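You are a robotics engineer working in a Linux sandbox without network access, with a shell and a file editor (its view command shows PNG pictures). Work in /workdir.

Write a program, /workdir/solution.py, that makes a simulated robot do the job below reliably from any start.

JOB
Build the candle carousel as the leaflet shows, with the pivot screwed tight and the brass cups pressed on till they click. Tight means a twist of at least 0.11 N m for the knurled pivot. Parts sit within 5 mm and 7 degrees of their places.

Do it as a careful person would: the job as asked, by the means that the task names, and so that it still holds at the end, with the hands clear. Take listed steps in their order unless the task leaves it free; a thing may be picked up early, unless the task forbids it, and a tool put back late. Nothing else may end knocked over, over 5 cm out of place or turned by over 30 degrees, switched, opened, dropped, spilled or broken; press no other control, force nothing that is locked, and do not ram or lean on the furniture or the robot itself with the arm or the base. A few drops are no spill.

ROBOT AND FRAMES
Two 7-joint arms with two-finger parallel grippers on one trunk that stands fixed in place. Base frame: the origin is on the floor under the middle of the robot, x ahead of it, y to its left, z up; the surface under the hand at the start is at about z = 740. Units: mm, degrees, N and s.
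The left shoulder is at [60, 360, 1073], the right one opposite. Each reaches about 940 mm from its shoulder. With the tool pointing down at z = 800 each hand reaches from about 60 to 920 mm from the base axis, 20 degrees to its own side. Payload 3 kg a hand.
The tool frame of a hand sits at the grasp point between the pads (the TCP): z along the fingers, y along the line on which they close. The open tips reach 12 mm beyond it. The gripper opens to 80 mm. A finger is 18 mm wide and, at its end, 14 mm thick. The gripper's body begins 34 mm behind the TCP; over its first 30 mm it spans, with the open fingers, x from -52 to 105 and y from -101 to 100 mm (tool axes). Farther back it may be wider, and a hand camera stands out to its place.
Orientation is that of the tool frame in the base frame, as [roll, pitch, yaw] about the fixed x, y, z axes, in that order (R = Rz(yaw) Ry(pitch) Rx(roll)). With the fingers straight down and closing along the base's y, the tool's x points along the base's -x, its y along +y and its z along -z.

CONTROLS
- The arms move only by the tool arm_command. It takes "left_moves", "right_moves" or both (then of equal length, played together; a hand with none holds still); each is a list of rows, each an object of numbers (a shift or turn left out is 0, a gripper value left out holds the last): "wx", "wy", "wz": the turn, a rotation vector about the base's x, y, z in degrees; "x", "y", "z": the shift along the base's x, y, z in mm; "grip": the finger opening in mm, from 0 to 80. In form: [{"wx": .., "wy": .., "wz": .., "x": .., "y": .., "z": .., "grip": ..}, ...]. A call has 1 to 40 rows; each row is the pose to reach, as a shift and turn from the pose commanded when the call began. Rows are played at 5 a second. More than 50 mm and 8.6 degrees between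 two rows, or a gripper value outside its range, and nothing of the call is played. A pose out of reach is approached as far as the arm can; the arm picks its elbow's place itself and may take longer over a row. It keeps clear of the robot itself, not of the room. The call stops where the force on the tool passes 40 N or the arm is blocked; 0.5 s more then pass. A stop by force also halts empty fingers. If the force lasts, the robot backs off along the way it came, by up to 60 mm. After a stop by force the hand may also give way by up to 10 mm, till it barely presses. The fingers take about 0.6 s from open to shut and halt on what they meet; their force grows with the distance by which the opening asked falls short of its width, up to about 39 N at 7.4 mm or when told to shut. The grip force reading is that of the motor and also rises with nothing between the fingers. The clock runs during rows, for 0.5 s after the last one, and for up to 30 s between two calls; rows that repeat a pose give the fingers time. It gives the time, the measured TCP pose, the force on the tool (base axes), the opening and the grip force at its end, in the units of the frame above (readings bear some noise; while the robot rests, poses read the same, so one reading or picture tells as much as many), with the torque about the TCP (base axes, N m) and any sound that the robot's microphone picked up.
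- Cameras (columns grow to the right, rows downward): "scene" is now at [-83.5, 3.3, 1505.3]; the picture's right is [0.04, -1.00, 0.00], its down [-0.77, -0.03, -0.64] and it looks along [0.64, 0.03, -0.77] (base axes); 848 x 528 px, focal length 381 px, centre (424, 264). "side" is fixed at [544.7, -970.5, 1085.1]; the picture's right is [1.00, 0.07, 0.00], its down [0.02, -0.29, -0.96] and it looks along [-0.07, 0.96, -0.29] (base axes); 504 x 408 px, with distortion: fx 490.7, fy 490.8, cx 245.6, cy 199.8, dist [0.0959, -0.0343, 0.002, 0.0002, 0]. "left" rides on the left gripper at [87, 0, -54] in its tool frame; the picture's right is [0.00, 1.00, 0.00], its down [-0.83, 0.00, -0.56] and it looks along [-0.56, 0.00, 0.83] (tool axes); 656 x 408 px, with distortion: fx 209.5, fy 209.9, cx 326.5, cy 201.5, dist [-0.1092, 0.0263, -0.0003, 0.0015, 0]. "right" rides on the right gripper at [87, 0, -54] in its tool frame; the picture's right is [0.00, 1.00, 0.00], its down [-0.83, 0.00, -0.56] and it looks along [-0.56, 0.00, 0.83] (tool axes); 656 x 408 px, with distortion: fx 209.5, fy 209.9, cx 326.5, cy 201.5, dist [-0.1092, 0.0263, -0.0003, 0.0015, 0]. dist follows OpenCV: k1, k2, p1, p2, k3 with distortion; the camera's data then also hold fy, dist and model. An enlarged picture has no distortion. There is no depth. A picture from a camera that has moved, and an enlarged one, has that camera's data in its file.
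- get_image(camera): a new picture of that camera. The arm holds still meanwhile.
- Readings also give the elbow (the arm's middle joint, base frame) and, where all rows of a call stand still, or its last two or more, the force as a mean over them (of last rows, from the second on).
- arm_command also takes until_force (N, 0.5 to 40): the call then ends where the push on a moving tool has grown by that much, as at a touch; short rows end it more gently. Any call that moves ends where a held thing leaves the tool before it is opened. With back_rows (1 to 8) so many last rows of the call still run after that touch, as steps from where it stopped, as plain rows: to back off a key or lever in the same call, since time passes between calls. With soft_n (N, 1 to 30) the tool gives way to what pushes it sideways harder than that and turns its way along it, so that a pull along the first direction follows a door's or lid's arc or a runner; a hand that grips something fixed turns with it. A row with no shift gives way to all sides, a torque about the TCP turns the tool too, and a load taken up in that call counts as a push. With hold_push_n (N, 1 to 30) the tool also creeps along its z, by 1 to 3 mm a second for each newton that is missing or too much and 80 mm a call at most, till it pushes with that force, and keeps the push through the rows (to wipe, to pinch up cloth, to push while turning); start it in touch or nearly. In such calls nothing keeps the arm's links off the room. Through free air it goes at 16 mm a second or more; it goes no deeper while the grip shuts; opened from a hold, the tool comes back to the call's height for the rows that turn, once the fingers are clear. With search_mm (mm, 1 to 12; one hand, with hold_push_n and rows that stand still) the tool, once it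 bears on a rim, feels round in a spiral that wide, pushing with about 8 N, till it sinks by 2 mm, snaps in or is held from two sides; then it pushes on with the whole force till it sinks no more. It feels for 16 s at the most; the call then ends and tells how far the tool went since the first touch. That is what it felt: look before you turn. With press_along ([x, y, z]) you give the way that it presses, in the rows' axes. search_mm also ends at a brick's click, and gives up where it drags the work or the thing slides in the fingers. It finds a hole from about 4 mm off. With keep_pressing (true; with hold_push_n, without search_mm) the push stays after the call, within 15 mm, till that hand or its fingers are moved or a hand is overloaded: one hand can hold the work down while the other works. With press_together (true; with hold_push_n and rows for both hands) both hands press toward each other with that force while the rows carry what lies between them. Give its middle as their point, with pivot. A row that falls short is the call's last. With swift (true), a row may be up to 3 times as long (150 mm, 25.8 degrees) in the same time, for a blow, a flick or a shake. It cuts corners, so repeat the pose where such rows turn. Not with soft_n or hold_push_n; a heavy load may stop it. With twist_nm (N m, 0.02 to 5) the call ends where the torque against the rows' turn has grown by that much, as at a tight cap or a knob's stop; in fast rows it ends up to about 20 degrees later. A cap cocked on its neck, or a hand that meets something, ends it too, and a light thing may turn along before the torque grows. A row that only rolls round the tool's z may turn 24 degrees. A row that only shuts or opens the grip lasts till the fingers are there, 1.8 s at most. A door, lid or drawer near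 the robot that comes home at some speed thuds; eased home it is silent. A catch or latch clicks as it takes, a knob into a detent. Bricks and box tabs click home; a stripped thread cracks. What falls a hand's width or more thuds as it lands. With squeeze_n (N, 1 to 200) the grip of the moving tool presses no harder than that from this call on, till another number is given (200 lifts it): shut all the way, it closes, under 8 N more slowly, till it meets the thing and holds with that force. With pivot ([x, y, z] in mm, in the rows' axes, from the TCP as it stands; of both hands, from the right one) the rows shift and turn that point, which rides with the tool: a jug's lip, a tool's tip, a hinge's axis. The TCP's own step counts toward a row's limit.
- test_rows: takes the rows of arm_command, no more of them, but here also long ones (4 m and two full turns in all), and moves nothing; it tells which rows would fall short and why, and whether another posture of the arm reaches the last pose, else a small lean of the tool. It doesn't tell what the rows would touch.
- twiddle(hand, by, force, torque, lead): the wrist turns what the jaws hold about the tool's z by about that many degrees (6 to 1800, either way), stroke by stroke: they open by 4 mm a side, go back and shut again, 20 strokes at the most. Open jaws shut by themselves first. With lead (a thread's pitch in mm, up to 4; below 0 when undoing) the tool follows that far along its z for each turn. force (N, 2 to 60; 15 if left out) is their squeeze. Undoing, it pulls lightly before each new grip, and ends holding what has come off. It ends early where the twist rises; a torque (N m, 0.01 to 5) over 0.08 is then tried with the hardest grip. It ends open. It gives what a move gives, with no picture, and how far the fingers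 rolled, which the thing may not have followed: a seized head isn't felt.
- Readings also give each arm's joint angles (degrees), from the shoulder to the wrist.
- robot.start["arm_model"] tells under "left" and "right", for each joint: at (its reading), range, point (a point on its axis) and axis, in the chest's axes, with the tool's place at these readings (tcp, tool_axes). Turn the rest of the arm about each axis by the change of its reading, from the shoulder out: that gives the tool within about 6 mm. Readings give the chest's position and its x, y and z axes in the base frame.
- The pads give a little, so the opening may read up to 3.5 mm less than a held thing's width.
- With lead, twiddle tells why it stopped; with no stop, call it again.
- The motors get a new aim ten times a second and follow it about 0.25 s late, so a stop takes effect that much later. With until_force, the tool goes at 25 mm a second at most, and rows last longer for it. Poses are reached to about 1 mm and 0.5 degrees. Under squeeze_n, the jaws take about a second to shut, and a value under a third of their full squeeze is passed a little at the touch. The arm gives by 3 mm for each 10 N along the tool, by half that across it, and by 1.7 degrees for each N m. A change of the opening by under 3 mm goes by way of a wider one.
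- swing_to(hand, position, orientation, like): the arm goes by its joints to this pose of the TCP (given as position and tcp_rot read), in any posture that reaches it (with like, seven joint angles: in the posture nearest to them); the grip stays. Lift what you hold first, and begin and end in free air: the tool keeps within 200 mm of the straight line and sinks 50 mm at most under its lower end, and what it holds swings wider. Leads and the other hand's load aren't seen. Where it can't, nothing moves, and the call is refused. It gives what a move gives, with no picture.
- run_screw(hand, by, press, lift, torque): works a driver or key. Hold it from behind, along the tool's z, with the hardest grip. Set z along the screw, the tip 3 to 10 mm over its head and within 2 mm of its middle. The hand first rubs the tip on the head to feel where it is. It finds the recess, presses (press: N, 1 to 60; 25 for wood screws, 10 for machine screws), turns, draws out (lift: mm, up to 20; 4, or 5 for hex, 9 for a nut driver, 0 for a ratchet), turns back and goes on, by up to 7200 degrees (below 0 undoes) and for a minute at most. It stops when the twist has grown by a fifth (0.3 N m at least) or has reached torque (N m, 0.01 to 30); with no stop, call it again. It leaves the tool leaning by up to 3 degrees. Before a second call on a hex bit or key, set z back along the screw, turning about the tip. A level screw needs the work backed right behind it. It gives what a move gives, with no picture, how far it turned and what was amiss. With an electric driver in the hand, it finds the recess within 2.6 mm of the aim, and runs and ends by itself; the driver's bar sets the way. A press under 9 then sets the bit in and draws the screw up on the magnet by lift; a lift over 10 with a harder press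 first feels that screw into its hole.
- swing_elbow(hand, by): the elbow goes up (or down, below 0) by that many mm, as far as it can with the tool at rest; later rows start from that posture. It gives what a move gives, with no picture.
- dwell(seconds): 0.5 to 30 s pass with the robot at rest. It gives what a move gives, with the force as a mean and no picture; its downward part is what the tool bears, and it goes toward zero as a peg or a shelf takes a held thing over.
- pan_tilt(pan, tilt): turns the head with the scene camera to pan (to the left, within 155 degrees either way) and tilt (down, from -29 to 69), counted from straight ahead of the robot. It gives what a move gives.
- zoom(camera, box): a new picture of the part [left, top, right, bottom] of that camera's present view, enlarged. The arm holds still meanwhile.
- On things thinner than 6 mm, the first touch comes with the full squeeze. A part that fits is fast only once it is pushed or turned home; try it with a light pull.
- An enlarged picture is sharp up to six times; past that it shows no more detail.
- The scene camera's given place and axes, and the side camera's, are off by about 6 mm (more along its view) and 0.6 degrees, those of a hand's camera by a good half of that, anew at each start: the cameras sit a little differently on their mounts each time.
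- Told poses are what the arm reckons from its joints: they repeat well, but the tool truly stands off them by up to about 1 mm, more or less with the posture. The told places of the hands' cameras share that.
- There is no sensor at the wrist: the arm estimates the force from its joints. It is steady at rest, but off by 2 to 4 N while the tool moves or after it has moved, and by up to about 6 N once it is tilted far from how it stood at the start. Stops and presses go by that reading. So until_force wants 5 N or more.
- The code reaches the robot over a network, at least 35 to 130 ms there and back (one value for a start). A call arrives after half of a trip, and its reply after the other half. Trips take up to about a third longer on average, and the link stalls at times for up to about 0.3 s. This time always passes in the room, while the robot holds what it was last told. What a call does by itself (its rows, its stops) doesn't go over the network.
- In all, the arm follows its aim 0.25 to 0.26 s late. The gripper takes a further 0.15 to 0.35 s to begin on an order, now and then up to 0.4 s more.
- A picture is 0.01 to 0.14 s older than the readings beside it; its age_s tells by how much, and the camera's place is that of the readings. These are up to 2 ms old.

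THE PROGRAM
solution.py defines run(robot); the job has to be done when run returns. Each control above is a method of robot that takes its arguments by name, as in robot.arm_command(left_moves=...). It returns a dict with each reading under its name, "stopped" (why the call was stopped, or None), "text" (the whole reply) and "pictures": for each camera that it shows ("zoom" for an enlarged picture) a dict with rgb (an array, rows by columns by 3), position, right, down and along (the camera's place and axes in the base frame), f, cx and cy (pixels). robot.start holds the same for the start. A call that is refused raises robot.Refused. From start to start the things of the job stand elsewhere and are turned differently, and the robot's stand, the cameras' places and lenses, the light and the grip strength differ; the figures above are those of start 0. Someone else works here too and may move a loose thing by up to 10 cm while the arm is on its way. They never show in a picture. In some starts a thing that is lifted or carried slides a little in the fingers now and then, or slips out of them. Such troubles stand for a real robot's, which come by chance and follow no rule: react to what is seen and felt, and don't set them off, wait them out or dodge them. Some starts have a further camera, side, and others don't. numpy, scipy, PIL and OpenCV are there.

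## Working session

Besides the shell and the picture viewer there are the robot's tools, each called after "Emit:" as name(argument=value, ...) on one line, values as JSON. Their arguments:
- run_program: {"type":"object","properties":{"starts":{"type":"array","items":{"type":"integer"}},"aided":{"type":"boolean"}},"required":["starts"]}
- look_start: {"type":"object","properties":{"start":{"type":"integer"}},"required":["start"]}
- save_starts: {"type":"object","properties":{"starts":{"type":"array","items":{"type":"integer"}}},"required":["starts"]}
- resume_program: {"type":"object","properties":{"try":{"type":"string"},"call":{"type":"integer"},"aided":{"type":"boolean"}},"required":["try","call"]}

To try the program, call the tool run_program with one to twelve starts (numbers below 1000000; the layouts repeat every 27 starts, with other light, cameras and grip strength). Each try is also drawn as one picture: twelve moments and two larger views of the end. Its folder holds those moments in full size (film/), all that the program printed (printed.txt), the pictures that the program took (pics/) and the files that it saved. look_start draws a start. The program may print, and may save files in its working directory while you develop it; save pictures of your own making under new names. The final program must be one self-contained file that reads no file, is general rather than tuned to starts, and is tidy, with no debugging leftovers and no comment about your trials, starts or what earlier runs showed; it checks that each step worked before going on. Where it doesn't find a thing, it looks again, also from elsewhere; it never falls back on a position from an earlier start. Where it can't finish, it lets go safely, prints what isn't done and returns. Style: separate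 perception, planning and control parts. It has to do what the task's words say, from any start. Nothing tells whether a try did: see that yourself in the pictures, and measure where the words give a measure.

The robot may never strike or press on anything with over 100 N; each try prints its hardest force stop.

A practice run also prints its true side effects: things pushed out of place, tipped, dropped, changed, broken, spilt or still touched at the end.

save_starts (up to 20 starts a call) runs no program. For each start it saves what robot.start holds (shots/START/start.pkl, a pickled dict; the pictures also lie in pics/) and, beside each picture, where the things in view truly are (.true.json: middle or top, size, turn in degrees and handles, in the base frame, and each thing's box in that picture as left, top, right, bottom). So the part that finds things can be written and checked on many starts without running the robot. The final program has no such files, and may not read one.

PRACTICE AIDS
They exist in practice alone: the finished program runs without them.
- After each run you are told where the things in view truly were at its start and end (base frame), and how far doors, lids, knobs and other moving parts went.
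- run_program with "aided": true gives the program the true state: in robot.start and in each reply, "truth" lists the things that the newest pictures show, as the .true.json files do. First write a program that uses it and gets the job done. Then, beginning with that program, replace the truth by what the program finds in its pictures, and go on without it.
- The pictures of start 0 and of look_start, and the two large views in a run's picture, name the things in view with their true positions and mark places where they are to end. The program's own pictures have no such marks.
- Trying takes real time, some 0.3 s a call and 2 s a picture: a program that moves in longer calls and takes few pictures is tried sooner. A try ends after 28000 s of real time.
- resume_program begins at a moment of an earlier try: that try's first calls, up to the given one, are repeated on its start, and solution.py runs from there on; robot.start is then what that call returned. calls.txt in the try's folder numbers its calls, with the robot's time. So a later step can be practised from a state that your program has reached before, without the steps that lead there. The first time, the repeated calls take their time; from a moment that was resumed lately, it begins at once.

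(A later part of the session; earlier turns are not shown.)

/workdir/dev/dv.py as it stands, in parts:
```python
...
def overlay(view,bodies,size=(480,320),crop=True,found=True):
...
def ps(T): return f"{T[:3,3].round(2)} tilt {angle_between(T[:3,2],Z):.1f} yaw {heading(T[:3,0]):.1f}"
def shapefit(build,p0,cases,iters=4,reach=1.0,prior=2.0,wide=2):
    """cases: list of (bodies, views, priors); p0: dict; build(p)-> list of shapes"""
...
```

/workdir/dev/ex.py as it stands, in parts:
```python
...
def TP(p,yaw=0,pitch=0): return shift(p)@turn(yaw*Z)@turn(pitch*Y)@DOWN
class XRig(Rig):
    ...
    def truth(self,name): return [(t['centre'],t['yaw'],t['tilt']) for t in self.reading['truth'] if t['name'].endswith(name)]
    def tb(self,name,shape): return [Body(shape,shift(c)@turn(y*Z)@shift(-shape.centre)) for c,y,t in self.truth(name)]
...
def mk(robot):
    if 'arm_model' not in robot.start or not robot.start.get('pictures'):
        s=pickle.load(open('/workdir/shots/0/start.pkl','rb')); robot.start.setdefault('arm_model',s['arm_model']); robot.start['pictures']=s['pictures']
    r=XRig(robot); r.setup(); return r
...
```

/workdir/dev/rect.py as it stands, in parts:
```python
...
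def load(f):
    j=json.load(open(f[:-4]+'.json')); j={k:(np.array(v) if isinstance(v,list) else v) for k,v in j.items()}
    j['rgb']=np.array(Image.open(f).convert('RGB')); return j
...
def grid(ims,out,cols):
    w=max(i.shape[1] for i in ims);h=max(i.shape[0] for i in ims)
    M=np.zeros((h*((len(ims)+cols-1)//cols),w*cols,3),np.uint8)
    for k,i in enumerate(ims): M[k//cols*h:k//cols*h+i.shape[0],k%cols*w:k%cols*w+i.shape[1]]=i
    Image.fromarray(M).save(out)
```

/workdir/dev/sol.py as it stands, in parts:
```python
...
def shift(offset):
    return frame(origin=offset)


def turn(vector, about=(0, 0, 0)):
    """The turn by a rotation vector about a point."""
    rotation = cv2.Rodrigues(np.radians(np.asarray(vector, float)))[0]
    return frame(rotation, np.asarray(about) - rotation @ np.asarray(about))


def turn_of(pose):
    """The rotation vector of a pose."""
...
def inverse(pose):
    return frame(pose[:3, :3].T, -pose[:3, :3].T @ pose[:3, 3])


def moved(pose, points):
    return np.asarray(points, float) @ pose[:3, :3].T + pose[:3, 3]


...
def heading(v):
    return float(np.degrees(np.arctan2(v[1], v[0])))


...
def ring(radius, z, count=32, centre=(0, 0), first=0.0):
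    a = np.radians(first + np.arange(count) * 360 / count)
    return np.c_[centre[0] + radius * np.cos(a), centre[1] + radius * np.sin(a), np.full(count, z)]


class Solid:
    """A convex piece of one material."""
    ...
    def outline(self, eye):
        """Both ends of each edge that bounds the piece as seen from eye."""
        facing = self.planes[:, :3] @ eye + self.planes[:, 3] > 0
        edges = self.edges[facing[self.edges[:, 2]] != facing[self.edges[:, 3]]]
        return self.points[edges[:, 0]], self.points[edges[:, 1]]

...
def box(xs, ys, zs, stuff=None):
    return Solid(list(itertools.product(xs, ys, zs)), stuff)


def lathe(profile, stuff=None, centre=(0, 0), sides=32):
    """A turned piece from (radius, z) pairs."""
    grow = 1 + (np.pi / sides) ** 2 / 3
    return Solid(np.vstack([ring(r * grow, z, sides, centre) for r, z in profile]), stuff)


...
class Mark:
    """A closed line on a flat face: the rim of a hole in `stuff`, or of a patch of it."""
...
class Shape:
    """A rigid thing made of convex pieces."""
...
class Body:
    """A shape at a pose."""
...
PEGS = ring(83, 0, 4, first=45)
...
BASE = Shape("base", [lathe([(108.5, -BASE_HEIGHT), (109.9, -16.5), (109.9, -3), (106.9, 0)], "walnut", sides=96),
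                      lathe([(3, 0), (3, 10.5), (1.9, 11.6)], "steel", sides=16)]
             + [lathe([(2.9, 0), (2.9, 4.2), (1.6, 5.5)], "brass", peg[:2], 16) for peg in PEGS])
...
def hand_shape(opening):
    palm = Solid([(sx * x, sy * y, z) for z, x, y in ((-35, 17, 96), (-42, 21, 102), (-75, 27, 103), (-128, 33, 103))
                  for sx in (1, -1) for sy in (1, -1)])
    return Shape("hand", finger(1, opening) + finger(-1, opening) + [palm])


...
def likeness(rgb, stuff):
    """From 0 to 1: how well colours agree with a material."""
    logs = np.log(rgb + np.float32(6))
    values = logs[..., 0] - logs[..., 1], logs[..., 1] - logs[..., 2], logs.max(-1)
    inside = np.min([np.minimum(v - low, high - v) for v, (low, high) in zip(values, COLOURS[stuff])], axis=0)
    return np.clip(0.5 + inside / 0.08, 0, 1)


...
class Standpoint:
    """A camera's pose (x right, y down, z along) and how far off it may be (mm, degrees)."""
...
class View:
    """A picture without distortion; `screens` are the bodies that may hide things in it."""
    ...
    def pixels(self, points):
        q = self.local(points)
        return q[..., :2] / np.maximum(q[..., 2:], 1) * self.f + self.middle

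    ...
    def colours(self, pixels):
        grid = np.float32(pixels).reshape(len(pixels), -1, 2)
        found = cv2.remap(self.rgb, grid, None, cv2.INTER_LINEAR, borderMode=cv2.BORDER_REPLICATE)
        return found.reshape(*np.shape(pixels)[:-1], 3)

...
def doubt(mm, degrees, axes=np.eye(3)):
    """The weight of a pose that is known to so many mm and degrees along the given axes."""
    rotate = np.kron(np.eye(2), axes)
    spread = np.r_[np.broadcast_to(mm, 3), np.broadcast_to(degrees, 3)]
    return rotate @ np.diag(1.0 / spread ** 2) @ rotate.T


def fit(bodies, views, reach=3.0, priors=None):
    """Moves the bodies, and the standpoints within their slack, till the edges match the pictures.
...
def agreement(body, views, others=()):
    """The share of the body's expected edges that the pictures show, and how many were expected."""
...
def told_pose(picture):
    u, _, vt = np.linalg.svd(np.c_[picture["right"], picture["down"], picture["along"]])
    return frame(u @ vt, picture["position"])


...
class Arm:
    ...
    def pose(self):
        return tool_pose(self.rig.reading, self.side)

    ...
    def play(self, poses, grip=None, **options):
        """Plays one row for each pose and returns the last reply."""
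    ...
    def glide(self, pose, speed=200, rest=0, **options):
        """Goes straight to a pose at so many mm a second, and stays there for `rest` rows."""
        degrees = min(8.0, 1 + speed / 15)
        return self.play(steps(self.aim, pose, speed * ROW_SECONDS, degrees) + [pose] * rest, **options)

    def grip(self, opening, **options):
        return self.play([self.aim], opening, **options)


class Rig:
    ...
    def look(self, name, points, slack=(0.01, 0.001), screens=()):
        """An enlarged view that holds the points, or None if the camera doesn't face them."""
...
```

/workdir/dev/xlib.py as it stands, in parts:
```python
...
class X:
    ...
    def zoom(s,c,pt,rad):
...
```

View /workdir/v/a.png

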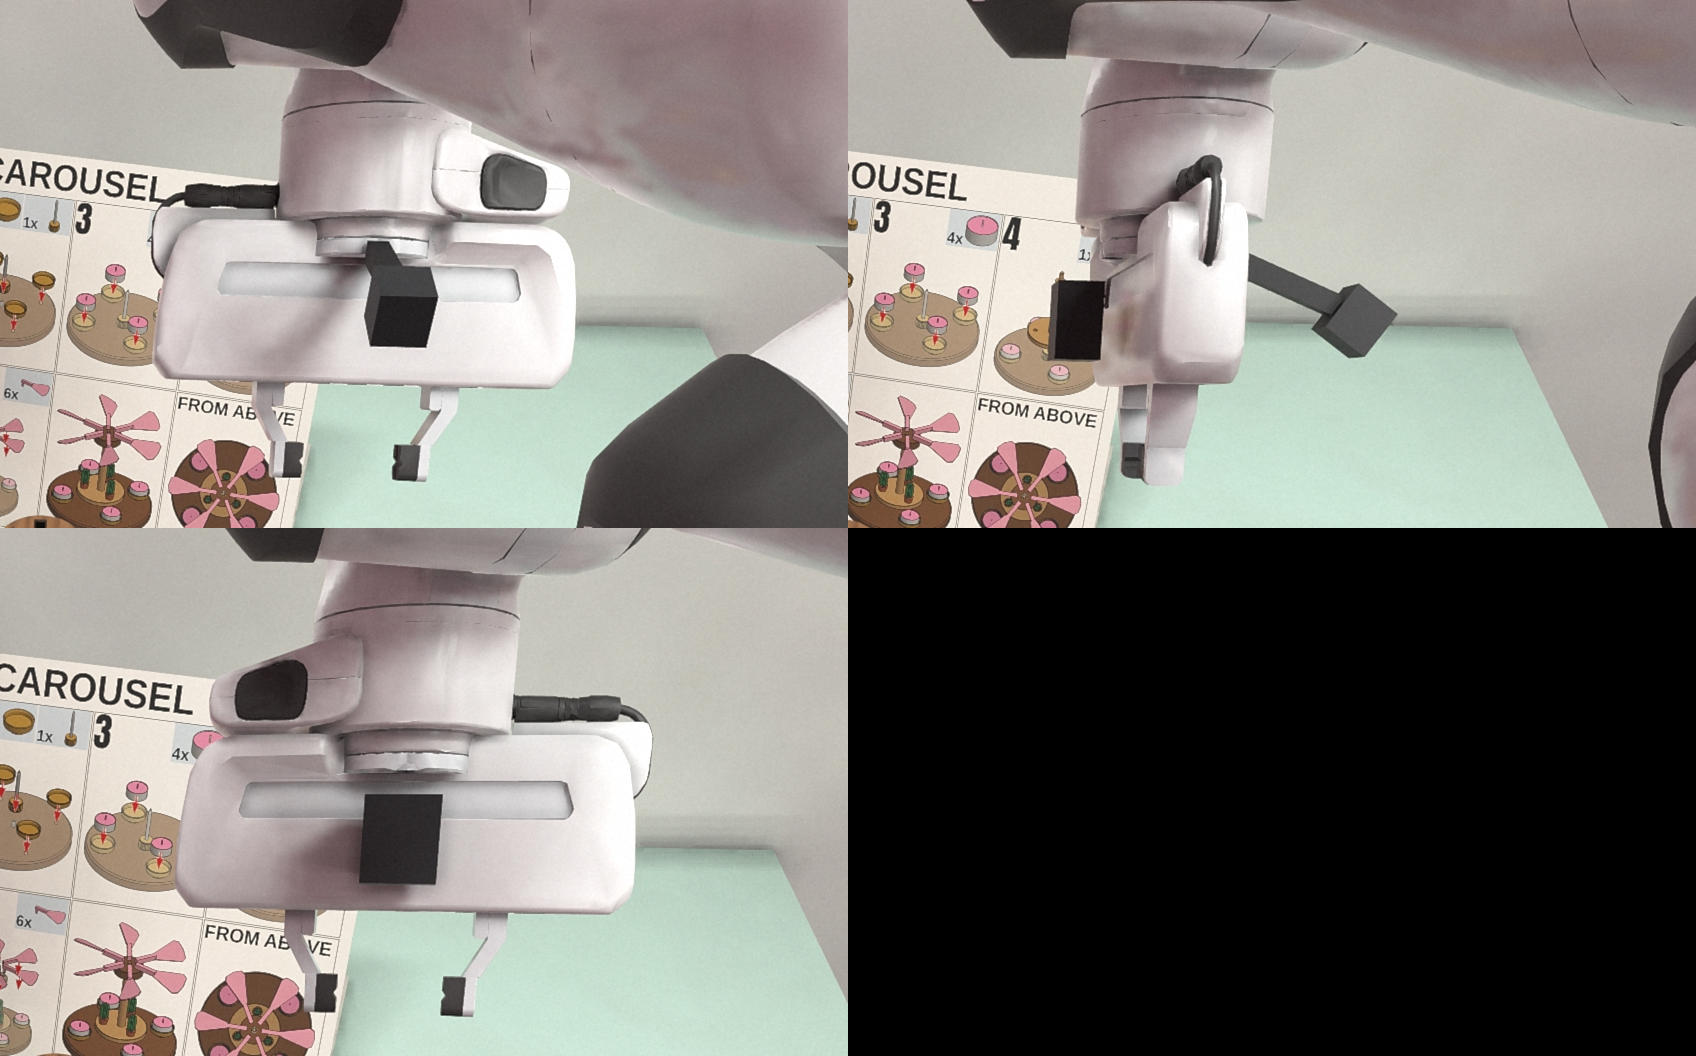

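```bash
cd /workdir/dev; cat > t6.py <<'EOF'
from dv import *
import glob
fs=sorted(glob.glob('../runs/011_start0/pics/*zoom.png'))[-3:]
Ts=[np.array(eval(l)) for l in open('../runs/011_start0/printed.txt').read().strip().split('\n')[-3:]]
mounts,corr,base=pickle.load(open('/tmp/excal.pkl','rb'))
cube=moved(shift([87,0,-54])@turn(-34*Y),box((-13,13),(-13,13),(-13,13)).points)
S=[Solid(cube),Solid(np.vstack([box((20,21),(-6,6),(-94,-80)).points,box((86,87),(-6,6),(-61,-47)).points])),box((-52,-27),(-17,17),(-86,-47)),lathe([(44,-107),(44,-175)],sides=12),
   Solid(moved(turn(-45*Z),box((30,88),(-20,20),(-140,-107)).points))]+hand_shape(48).solids
ims=[]
for f,T in zip(fs,Ts):
    p=load(f); v=View(p,Standpoint(told_pose(p)@corr['scene'])); im=p['rgb'].copy()
    for s in S:
        a,b=s.outline(moved(inverse(T),v.eye))
        for u,w in zip(v.pixels(moved(T,a)),v.pixels(moved(T,b))): cv2.line(im,tuple(map(int,u)),tuple(map(int,w)),(0,255,0),1)
    ims.append(im[:,120:680])
grid(ims,'../v/a.png',3)
EOF
python t6.py
```

```text
(no output)
```

View /workdir/v/a.png

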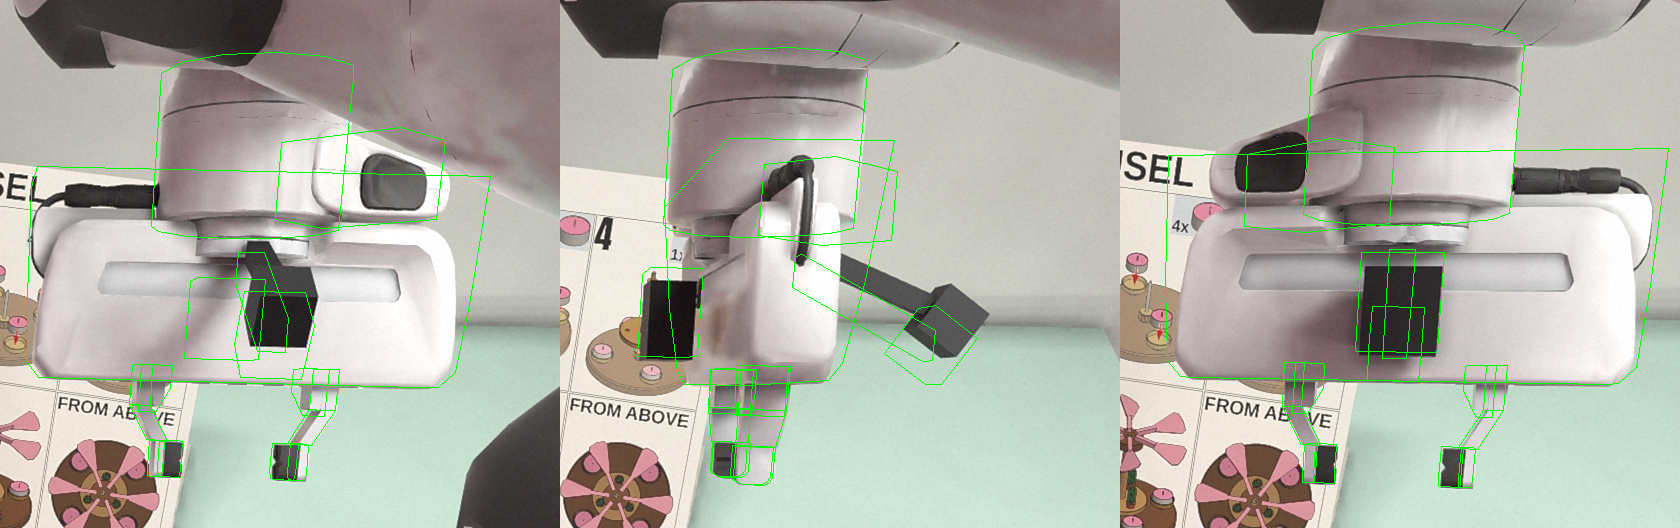

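```bash
cd /workdir; cat > solution.py <<'EOF'
import sys; sys.path.insert(0,'/workdir/dev')
from ex import *
def run(robot):
    r=mk(robot); base=r.base; a=r.arms['left']
    def by():
        v=r.look('left',base.points); fit([base],[v],4,[doubt([4,4,.5],[.1,.1,10])]); return f'base {ps(base.pose)}'
    print(by(), robot.dwell(seconds=1)['left_torque'])
    a.grip(0,squeeze_n=200); T=a.aim
    for d in (0,1,2,3,4,6,8,10,13,16,20,25,30,28,26,24,22):
        rep=a.glide(T@turn(d*Z),30,rest=4); print(d,f"{turn_of(inverse(T)@a.pose)[2]:.1f}",rep['left_torque'],rep['left_ft_force'],rep['left_gripper_force'],r.truth('pivot'),by() if d in(4,10,16,20,25,30,22) else '')
    a.grip(14); print(robot.dwell(seconds=1)['text'])
EOF
```

```text
(no output)
```

Emit:
resume_program(try="009_start0", call=63, aided=true)

```text
start 0: the program ran to its end; ended at 268 s after 29 calls; force stops 0; side effects: none; picture: runs/012_start0/film.png
truly, at the start (base frame, mm): carousel turntable middle [629.0, 271.0, 823.0], turned 89.0 degrees; wooden cactus figure middle [718.0, -319.0, 766.0], turned 122.0 degrees; wooden cactus figure middle [537.0, -305.0, 775.0], turned -7.0 degrees; wooden cactus figure middle [658.0, -150.0, 783.0], turned 128.0 degrees; round pink tealight middle [450.0, -197.0, 757.0], turned -55.0 degrees; round pink tealight middle [680.0, -377.0, 757.0], turned 76.0 degrees; round pink tealight middle [568.0, -262.0, 757.0], turned -89.0 degrees; round pink tealight middle [587.0, -354.0, 757.0], turned -26.0 degrees; vane hub middle [518.0, 240.0, 757.0], turned -90.0 degrees; pink vane middle [418.0, 392.0, 771.0], turned 90.0 degrees; pink vane middle [470.0, 392.0, 771.0], turned 90.0 degrees; pink vane middle [522.0, 392.0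, 771.0], turned 90.0 degrees; pink vane middle [574.0, 392.0, 771.0], turned 90.0 degrees; pink vane middle [626.0, 392.0, 771.0], turned 90.0 degrees; pink vane middle [739.0, 360.0, 747.0], turned -109.0 degrees; knurled pivot middle [454.0, 291.0, 788.0], turned 131.0 degrees
truly, at the end (base frame, mm): carousel turntable middle [629.0, 271.0, 823.0], turned 89.0 degrees; wooden cactus figure middle [718.0, -319.0, 766.0], turned 122.0 degrees; wooden cactus figure middle [537.0, -305.0, 775.0], turned -7.0 degrees; wooden cactus figure middle [658.0, -150.0, 783.0], turned 128.0 degrees; round pink tealight middle [450.0, -197.0, 757.0], turned -55.0 degrees; round pink tealight middle [680.0, -377.0, 757.0], turned 76.0 degrees; round pink tealight middle [568.0, -262.0, 757.0], turned -89.0 degrees; round pink tealight middle [587.0, -354.0, 757.0], turned -26.0 degrees; vane hub middle [518.0, 240.0, 757.0], turned -90.0 degrees; pink vane middle [418.0, 392.0, 771.0], turned 90.0 degrees; pink vane middle [470.0, 392.0, 771.0], turned 90.0 degrees; pink vane middle [522.0, 392.0, 771.0], turned 90.0 degrees; pink vane middle [574.0, 392.0, 771.0], turned 90.0 degrees; pink vane middle [626.0, 392.0, 771.0], turned 90.0 degrees; pink vane middle [739.0, 360.0, 746.0], turned -108.0 degrees; knurled pivot middle [582.0, 42.0, 806.0], turned -115.0 degrees
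1, 0.09, 0.2] [1.3, 0.2, -1.5] 39.8 [([581.0, 42.0, 806.0], -114.0, 0)] 
2 1.7 [0.04, -0.22, 0.19] [-1.5, -0.1, -1.1] 39.0 [([581.0, 42.0, 806.0], -115.0, 0)] 
3 3.0 [0.09, -0.28, 0.18] [-1.5, -0.6, -0.2] 38.4 [([581.0, 42.0, 806.0], -115.0, 0)] 
4 3.9 [-0.01, -0.06, 0.16] [-0.3, -0.4, -1.3] 39.0 [([581.0, 42.0, 806.0], -115.0, 0)] base [582.2   42.66 767.42] tilt 0.2 yaw -0.9
6 6.1 [0.12, 0.0, 0.16] [0.7, -1.7, -1.8] 39.0 [([581.0, 42.0, 806.0], -115.0, 0)] 
8 8.0 [-0.09, -0.08, 0.09] [0.3, 0.0, -1.0] 38.7 [([581.0, 42.0, 806.0], -115.0, 0)] 
10 10.0 [-0.2, -0.25, 0.08] [-1.7, 1.5, -2.7] 39.2 [([581.0, 42.0, 806.0], -115.0, 0)] base [582.24  42.65 767.27] tilt 0.3 yaw -0.9
13 12.9 [-0.03, -0.03, 0.07] [-0.2, -0.4, 1.9] 38.7 [([581.0, 42.0, 806.0], -115.0, 0)] 
16 16.1 [-0.07, -0.04, 0.07] [-0.5, -0.6, -1.9] 38.8 [([581.0, 42.0, 806.0], -115.0, 0)] base [582.6   42.43 767.23] tilt 0.3 yaw -0.6
20 20.0 [-0.12, -0.17, 0.06] [-1.5, 0.6, -0.8] 38.9 [([581.0, 42.0, 806.0], -115.0, 0)] base [582.32  42.58 767.42] tilt 0.3 yaw -0.7
25 24.7 [-0.29, -0.13, 0.09] [0.2, 0.6, -2.9] 39.4 [([582.0, 42.0, 806.0], -115.0, 0)] base [583.16  42.58 767.39] tilt 0.4 yaw -1.1
30 30.0 [-0.21, -0.07, 0.12] [-0.1, -0.4, -1.1] 38.1 [([583.0, 42.0, 806.0], -116.0, 0)] base [584.02  42.37 767.48] tilt 0.4 yaw -1.7
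28 27.9 [-0.26, 0.06, 0.04] [-0.3, 2.0, -0.8] 39.7 [([582.0, 42.0, 806.0], -116.0, 0)] 
26 26.2 [-0.24, 0.35, 0.03] [1.9, -0.8, -0.9] 39.4 [([582.0, 42.0, 806.0], -116.0, 0)] 
24 24.3 [-0.11, 0.23, 0.07] [0.3, -1.9, -1.7] 39.5 [([582.0, 42.0, 806.0], -115.0, 0)] 
22 22.3 [-0.29, 0.16, 0.04] [0.2, -0.7, -3.2] 38.9 [([582.0, 42.0, 806.0], -115.0, 0)] base [583.49  42.45 767.28] tilt 0.4 yaw -1.2
time: 267.6
left_position: [580.0, 41.9, 822.6]
left_tcp_rot: [-178.1, -3.3, -6.5]
left_ft_force: [1.2, -2.1, -1.0]
left_mean force: [0.96, -2.06, -1.79]
left_torque: [0.12, 0.11, 0.04]
left_grip_width: 14.4
left_gripper_force: 0.0
left_joint angles: [-1.3, 37.2, 33.8, 113.4, -38.4, 38.2, -128.9]
left_elbow: [307.1, 320.1, 1282.9]
right_position: [379.9, -380.3, 1099.8]
right_tcp_rot: [179.9, -0.1, -179.8]
right_ft_force: [0.1, 1.8, -0.2]
right_mean force: [0.07, 1.53, -0.44]
right_torque: [-0.3, 0.08, 0.05]
right_grip_width: 58.3
right_gripper_force: 0.0
right_joint angles: [33.7, -50.8, -30.9, 151.9, -24.2, 75.9, 19.0]
right_elbow: [-83.0, -507.0, 1327.1]
chest position: [0.1, -0.0, 1073.2]
chest axes: [[1.0, 0.0, 0.0], [0.0, 1.0, 0.0], [0.0, 0.0, 1.0]]
head pan, tilt: [2.4, 50.2]
```

```bash
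cd /workdir; head -3 runs/012_start0/printed.txt; cat > solution.py <<'EOF'
import sys; sys.path.insert(0,'/workdir/dev')
from ex import *
def run(robot):
    r=mk(robot); base=r.base; a=r.arms['left']; pv=r.tb('pivot',PIVOT)[0]; cup=Body(CUP,shift([522,-15,767]))
    def by():
        v=r.look('left',base.points,screens=[pv,cup]); fit([base],[v],6,[doubt([4,4,.5],[.1,.1,10])]); return f'{base.pose[:2,3].round(1)} {heading(base.pose[:3,0]):.1f}'
    a.grip(40); a.glide(shift(70*Z)@a.aim,80); 
    G=lambda:TP(base.pose[:3,3]+14*Z,150,35)
    a.glide(shift(80*Z)@G()); a.glide(shift(25*Z)@G(),60,rest=3); print(by()); a.glide(G(),40,rest=3)
    print(robot.dwell(seconds=1)['left_torque'])
    a.grip(0,squeeze_n=200); T=a.aim; c=base.pose[:3,3].copy(); print(by())
    for d in (0,2,4,6,8,11,14,17,20,25,30,35,40):
        rep=a.glide(turn(-d*Z,c)@T,30); print(d,rep['left_torque'][2],r.truth('pivot')[0][1],by())
    for tw in (.1,.15,.2,.25,.3,.4):
        rep=a.play([turn(-d*Z,c)@a.aim for d in np.arange(1,7)],twist_nm=tw); a.grip(32); q=robot.dwell(seconds=.5)['left_torque'][2]; a.grip(0); print(q,r.truth('pivot')[0][1],by())
    a.grip(40)
EOF
```

```text
base [582.12  42.62 767.36] tilt 0.1 yaw -0.9 [0.08, 0.01, 0.13]
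#2 235.3 arm {'squeeze_n': 200} [580.   42.1 822.9] F[ 0.8  0.5 -2.3] Tz0.16 w5.5 
0 -0.1 [-0.05, -0.05, 0.16] [0.2, 0.5, -2.1] 38.8 [([581.0, 42.0, 806.0], -114.0, 0)] 
```

Emit:
resume_program(try="009_start0", call=63, aided=true)

```text
start 0: the program ran to its end; ended at 290 s after 66 calls; force stops 0; side effects: carousel table is still touched; picture: runs/013_start0/film.png
truly, at the start (base frame, mm): carousel turntable middle [629.0, 271.0, 823.0], turned 89.0 degrees; wooden cactus figure middle [718.0, -319.0, 766.0], turned 122.0 degrees; wooden cactus figure middle [537.0, -305.0, 775.0], turned -7.0 degrees; wooden cactus figure middle [658.0, -150.0, 783.0], turned 128.0 degrees; round pink tealight middle [450.0, -197.0, 757.0], turned -55.0 degrees; round pink tealight middle [680.0, -377.0, 757.0], turned 76.0 degrees; round pink tealight middle [568.0, -262.0, 757.0], turned -89.0 degrees; round pink tealight middle [587.0, -354.0, 757.0], turned -26.0 degrees; vane hub middle [518.0, 240.0, 757.0], turned -90.0 degrees; pink vane middle [418.0, 392.0, 771.0], turned 90.0 degrees; pink vane middle [470.0, 392.0, 771.0], turned 90.0 degrees; pink vane middle [522.0, 392.0, 771.0], turned 90.0 degrees; pink vane middle [574.0, 392.0, 771.0], turned 90.0 degrees; pink vane middle [626.0, 392.0, 771.0], turned 90.0 degrees; pink vane middle [739.0, 360.0, 747.0], turned -109.0 degrees; knurled pivot middle [454.0, 291.0, 788.0], turned 131.0 degrees
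truly, at the end (base frame, mm): carousel turntable middle [637.0, 287.0, 832.0], turned 87.0 degrees; wooden cactus figure middle [718.0, -319.0, 766.0], turned 122.0 degrees; wooden cactus figure middle [537.0, -305.0, 775.0], turned -7.0 degrees; wooden cactus figure middle [658.0, -150.0, 783.0], turned 128.0 degrees; round pink tealight middle [450.0, -197.0, 757.0], turned -55.0 degrees; round pink tealight middle [680.0, -377.0, 757.0], turned 76.0 degrees; round pink tealight middle [568.0, -262.0, 757.0], turned -89.0 degrees; round pink tealight middle [587.0, -354.0, 757.0], turned -26.0 degrees; vane hub middle [518.0, 240.0, 757.0], turned -90.0 degrees; pink vane middle [418.0, 392.0, 771.0], turned 90.0 degrees; pink vane middle [470.0, 392.0, 771.0], turned 90.0 degrees; pink vane middle [522.0, 392.0, 771.0], turned 90.0 degrees; pink vane middle [574.0, 392.0, 771.0], turned 90.0 degrees; pink vane middle [626.0, 392.0, 771.0], turned 90.0 degrees; pink vane middle [739.0, 360.0, 746.0], turned -108.0 degrees; knurled pivot middle [582.0, 43.0, 806.0], turned -139.0 degrees
[581.8  42.8] -1.3
[0.15, 0.14, 0.22]
#7 244.8 arm {'squeeze_n': 200} [581.3  41.9 782.4] F[ 1.3 -2.7  2.2] Tz0.21 w25.2 
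[581.6  42.3] -0.6
0 0.19 -114.0 [581.8  42.2] -0.5
2 0.33 -116.0 [581.8  42.8] -0.4
4 0.29 -118.0 [581.9  42.6] -0.8
6 0.36 -119.0 [582.   42.4] -0.6
8 0.35 -120.0 [582.   42.3] -0.5
11 0.3 -123.0 [581.9  42.3] -0.5
14 0.4 -123.0 [581.8  42.5] -0.8
17 0.24 -124.0 [581.8  42.3] -1.1
20 0.13 -124.0 [581.9  42.1] -0.9
25 0.17 -124.0 [582.  42.] -0.9
30 0.33 -128.0 [582.1  41.9] -0.7
35 0.44 -131.0 [582.9  41.1] -3.0
40 0.59 -135.0 [583.   41.9] -6.9
#35 260.4 arm {'twist_nm': 0.1} [581.9  42.8 782.3] F[ 0.8 -2.4  1.2] Tz0.07 w23.8 stopped in row 3 (left hand): the torque grew by the amount asked; the commanded pose is now the measured one
0.11 -136.0 [583.1  41.7] -7.9
#39 265.0 arm {'twist_nm': 0.15} [581.9  42.8 782.4] F[-0.4 -1.6  0.7] Tz0.12 w23.8 stopped in row 2 (left hand): the torque grew by the amount asked; the commanded pose is now the measured one
0.15 -136.0 [583.1  41.7] -8.4
#43 270.5 arm {'twist_nm': 0.2} [581.9  42.9 782.3] F[-0.1 -1.7 -1.6] Tz0.0 w23.8 stopped in row 2 (left hand): the torque grew by the amount asked; the commanded pose is now the measured one
0.03 -137.0 [582.9  41.8] -8.8
#47 275.2 arm {'twist_nm': 0.25} [582.   43.  782.3] F[-0.4 -3.1  1. ] Tz0.09 w23.8 stopped in row 2 (left hand): the torque grew by the amount asked; the commanded pose is now the measured one
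0.07 -137.0 [583.   41.9] -9.1
#51 279.9 arm {'twist_nm': 0.3} [582.   43.  782.3] F[ 1.5 -1.6 -0.2] Tz-0.15 w23.8 stopped in row 3 (left hand): the torque grew by the amount asked; the commanded pose is now the measured one
0.06 -137.0 [583.1  42. ] -9.6
#55 285.3 arm {'twist_nm': 0.4} [582.   43.2 782.3] F[ 0.3 -1.3  0.1] Tz-0.08 w23.8 stopped in row 4 (left hand): the torque grew by the amount asked; the commanded pose is now the measured one
0.03 -139.0 [582.9  42. ] -11.6
```

```bash
cd /workdir/dev; cat > t7.py <<'EOF'
from dv import *
out={}
for n in list(range(29))+[54]:
    st=pickle.load(open(f'../shots/{n}/start.pkl','rb')); p=st['pictures']['scene']; v=View(p,Standpoint(told_pose(p)))
    xs,ys=np.meshgrid(np.arange(200,1100,4.),np.arange(-500,500,4.),indexing='ij')
    top=v.colours(v.pixels(np.dstack([xs,ys,0*xs+767]))); w=likeness(top,'walnut')
    d=np.hypot(*np.mgrid[-36:37,-36:37])*4; k=(d<100)/(d<100).sum()-((d>122)&(d<140))/((d>122)&(d<140)).sum()
    s=cv2.filter2D(w,-1,k); i=np.unravel_index(s.argmax(),s.shape); c=np.array([xs[i],ys[i],767])
    col=lambda P:np.median(v.colours(v.pixels(P)),0); lg=lambda c:np.r_[-np.diff(np.log(c+6)),np.log(c.max())]
    print(n,c[:2],round(float(s.max()),2),'mat',lg(col(c+ring(135,-18))),'base',lg(col(c+ring(60,0))),'mint',lg(col(c+ring(40,-27,centre=(190,-330)))),st['head pan, tilt'],'side' in st['pictures'],round(p['f']))
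EOF
python t7.py
```

```text
0 [544.  36.] 1.0 mat [-0.01 -0.02  5.  ] base [0.32 0.3  4.93] mint [-0.12  0.08  5.36] [2.4, 50.2] True 381
1 [648.  36.] 1.0 mat [ 0.   -0.    4.96] base [0.33 0.34 4.91] mint [-0.09  0.11  5.28] [4.4, 45.3] True 426
2 [676. -20.] 1.0 mat [-0.01 -0.02  5.09] base [0.33 0.32 4.99] mint [-0.03  0.03  5.3 ] [1.5, 44.6] True 413
3 [460.  84.] 1.0 mat [-0.04 -0.06  4.95] base [0.3  0.27 4.84] mint [-0.12  0.06  5.06] [7.8, 53.9] True 423
4 [716. -68.] 1.0 mat [-0.   -0.01  5.08] base [0.34 0.33 5.01] mint [-0.09  0.09  5.43] [0.2, 44.3] True 352
5 [636.  40.] 1.0 mat [-0.06 -0.06  5.05] base [0.27 0.27 4.86] mint [-0.16  0.05  5.34] [3.8, 47.6] True 399
6 [616.  96.] 1.0 mat [0.01 0.01 4.99] base [0.35 0.35 4.91] mint [-0.05  0.11  5.28] [1.2, 48.1] True 343
7 [616.  -8.] 1.0 mat [-0.02 -0.04  5.1 ] base [0.32 0.3  4.97] mint [-0.12  0.07  5.39] [-4.5, 50.7] True 376
8 [676.  32.] 1.0 mat [ 0.02 -0.05  5.03] base [0.34 0.29 4.97] mint [ 0.09 -0.01  4.88] [2.7, 45.7] True 366
9 [672. -60.] 1.0 mat [-0.03 -0.05  5.16] base [0.29 0.29 4.99] mint [-0.13  0.08  5.34] [-3.2, 46.7] True 439
10 [564. -68.] 1.0 mat [-0.04 -0.03  5.01] base [0.29 0.3  4.88] mint [-0.14  0.07  5.34] [-2.4, 49.8] True 352
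11 [564. -56.] 1.0 mat [-0.01 -0.03  4.99] base [0.33 0.3  4.92] mint [-0.1   0.08  5.35] [0.4, 50.2] True 345
12 [712.  -4.] 1.0 mat [-0.01 -0.02  4.91] base [0.32 0.31 4.82] mint [-0.12  0.08  5.25] [-0.3, 45.5] True 370
13 [712.  92.] 1.0 mat [-0.02 -0.04  4.93] base [0.32 0.3  4.77] mint [-0.12  0.07  5.22] [7.8, 46.3] True 431
14 [ 612. -120.] 1.0 mat [-0.   -0.05  5.08] base [0.33 0.29 4.97] mint [-0.11  0.07  5.38] [-3.8, 47.6] True 317
15 [ 756. -116.] 0.85 mat [-0.11 -0.08  4.99] base [0.23 0.27 4.71] mint [-0.21  0.02  5.23] [-8.5, 44.9] True 317
16 [624.  36.] 1.0 mat [-0.02 -0.04  5.02] base [0.31 0.3  4.9 ] mint [-0.12  0.07  5.36] [4.3, 48.4] True 437
17 [748. 100.] 1.0 mat [-0.01 -0.05  4.9 ] base [0.31 0.3  4.84] mint [ 0.08 -0.02  4.77] [3.5, 45.5] True 379
18 [632. -16.] 0.99 mat [-0.04 -0.07  5.06] base [0.28 0.26 4.88] mint [-0.11  0.06  5.26] [-2.5, 48.2] True 321
19 [596.  48.] 1.0 mat [-0.02 -0.02  4.96] base [0.33 0.3  4.89] mint [-0.11  0.09  5.3 ] [-2.2, 48.5] True 368
20 [676. -12.] 0.97 mat [-0.09 -0.05  5.2 ] base [0.25 0.3  4.98] mint [-0.18  0.06  5.44] [-3.2, 47.4] True 398
21 [724.  40.] 0.99 mat [-0.06 -0.06  4.94] base [0.28 0.27 4.72] mint [-0.16  0.06  5.26] [4.3, 45.7] True 435
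22 [728.  28.] 1.0 mat [-0.02 -0.03  4.99] base [0.32 0.31 4.87] mint [-0.03  0.07  5.14] [3.9, 45.0] True 423
23 [576. -12.] 1.0 mat [-0.04 -0.06  4.97] base [0.31 0.28 4.85] mint [-0.13  0.06  5.29] [-4.2, 49.3] True 342
24 [620.  48.] 1.0 mat [-0.03 -0.06  5.04] base [0.32 0.29 4.88] mint [-0.12  0.06  5.3 ] [4.3, 47.0] True 424
25 [720.  60.] 1.0 mat [-0.02 -0.03  5.04] base [0.3  0.31 4.94] mint [0.07 0.   4.78] [-3.4, 48.5] True 405
26 [608.  -8.] 1.0 mat [ 0.06 -0.03  5.09] base [0.37 0.31 4.99] mint [-0.06  0.09  5.4 ] [0.6, 48.3] True 371
27 [572.  40.] 1.0 mat [-0.04 -0.05  4.97] base [0.29 0.29 4.83] mint [-0.15  0.06  5.31] [-4.4, 50.5] True 394
28 [656.  48.] 1.0 mat [-0.04 -0.04  4.98] base [0.29 0.3  4.84] mint [-0.1   0.06  5.3 ] [3.6, 46.3] True 374
54 [560.  36.] 1.0 mat [-0.01 -0.03  5.05] base [0.33 0.3  4.93] mint [-0.12  0.08  5.37] [-0.1, 49.5] True 364
```

```bash
cd /workdir/dev; cat > t8.py <<'EOF'
from dv import *
from types import SimpleNamespace as NS
mounts,corr,base=pickle.load(open('/tmp/excal.pkl','rb'))
def V(f,cam,w):
    p=load(f'../runs/009_start0/pics/{f}_zoom.png'); T=told_pose(p)
    return View(p,Standpoint(T@corr[cam]),screens=[] if cam=='scene' else [Body(hand_shape(w),T@inverse(mounts[cam]))])
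def build(p): return [Shape('cup',[lathe([(12,0),(12,7.4)],'brass'),lathe([(12,7.3),(p.r0,p.z0),(p.r1,p.z1),(p.r1-.6,18)],'brass',sides=48)],[Mark(ring(p.ri,p.zi,48),Z,'brass')])]
p0=dict(r0=21.5,z0=8,r1=23.2,z1=17.4,ri=20.8,zi=17.5); C=build(NS(**p0))[0]
cases=[]
v=V('017','right',58); cases.append(([Body(C,shift([577.6,-190.5,749]))],[v],[doubt([5,5,.4],.3)]))
v=V('022','right',45); H=v.screens[0].pose; cases.append(([Body(C,shift(H[:3,3]+[0,-1,-17.3]))],[v],[doubt([5,5,.4],.5)]))
v=V('028','right',45); H=v.screens[0].pose; cases.append(([Body(C,shift(H[:3,3]+[-1,0,-17.3]))],[v],[doubt([5,5,.4],1)]))
for f,cam,w in(('046','right',58),('066','left',5),('067','scene',0)):
    v=V(f,cam,w); b=Body(BASE,shift([580,39,767])); fit([b],[v],4,[doubt(3,.5)]); cases.append(([Body(C,b.pose@shift(PEGS[2]))],[v],[doubt(.2,.2)]))
for b,v,p in cases: fit(b,v,2,p)
shapefit(build,p0,cases,6,reach=.7,wide=3,prior=1)
for b,v,p in cases: print(ps(b[0].pose),agreement(b[0],v))
grid([overlay(v[0],b,(520,340)) for b,v,_ in cases],'../v/a.png',3)
st=pickle.load(open('../shots/0/start.pkl','rb')); m=st['arm_model']['left']; print(np.c_[m['at'],m['range'],m['point'],m['axis']],m['tcp'])
EOF
python t8.py
```

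```text
r0=20.93(0.08)  z0=7.10(0.15)  r1=23.17(0.03)  z1=17.40(0.08)  ri=21.19(0.03)  zi=17.81(0.08)
[ 577.76 -191.91  749.58] tilt 0.2 yaw 0.1 (np.float64(0.7840706445991075), 203)
[ 575.97 -191.21  798.81] tilt 1.6 yaw 0.1 (np.float64(0.5500462303697207), 196)
[517.97 -19.54 794.5 ] tilt 2.1 yaw 0.1 (np.float64(0.6307754628978753), 192)
[520.75 -19.48 767.49] tilt 0.3 yaw -0.1 (np.float64(0.9233132597814789), 203)
[521.18 -20.06 766.86] tilt 0.3 yaw -0.0 (np.float64(0.5874887970494101), 206)
[520.46 -19.74 767.09] tilt 0.3 yaw 0.0 (np.float64(0.813867131534785), 200)
[[  -0.47 -164.    164.     60.    360.      0.      0.      0.     -1.  ]
 [ -14.51  -99.     99.     60.    360.      0.     -0.01    1.      0.  ]
 [   3.82 -164.    164.    -19.2   359.4   305.9     0.25    0.     -0.97]
 [ 146.42    6.    174.     60.6   354.5   326.5     0.06    1.      0.02]
 [   1.29 -164.    164.    401.    338.6   131.3    -0.74    0.03    0.67]
 [  48.04  -33.    179.    401.    338.6   131.3     0.04    1.     -0.  ]
 [   2.37 -209.    119.    488.9   334.9    24.3    -0.      0.      1.  ]] [489.0, 334.9, -75.7]
```

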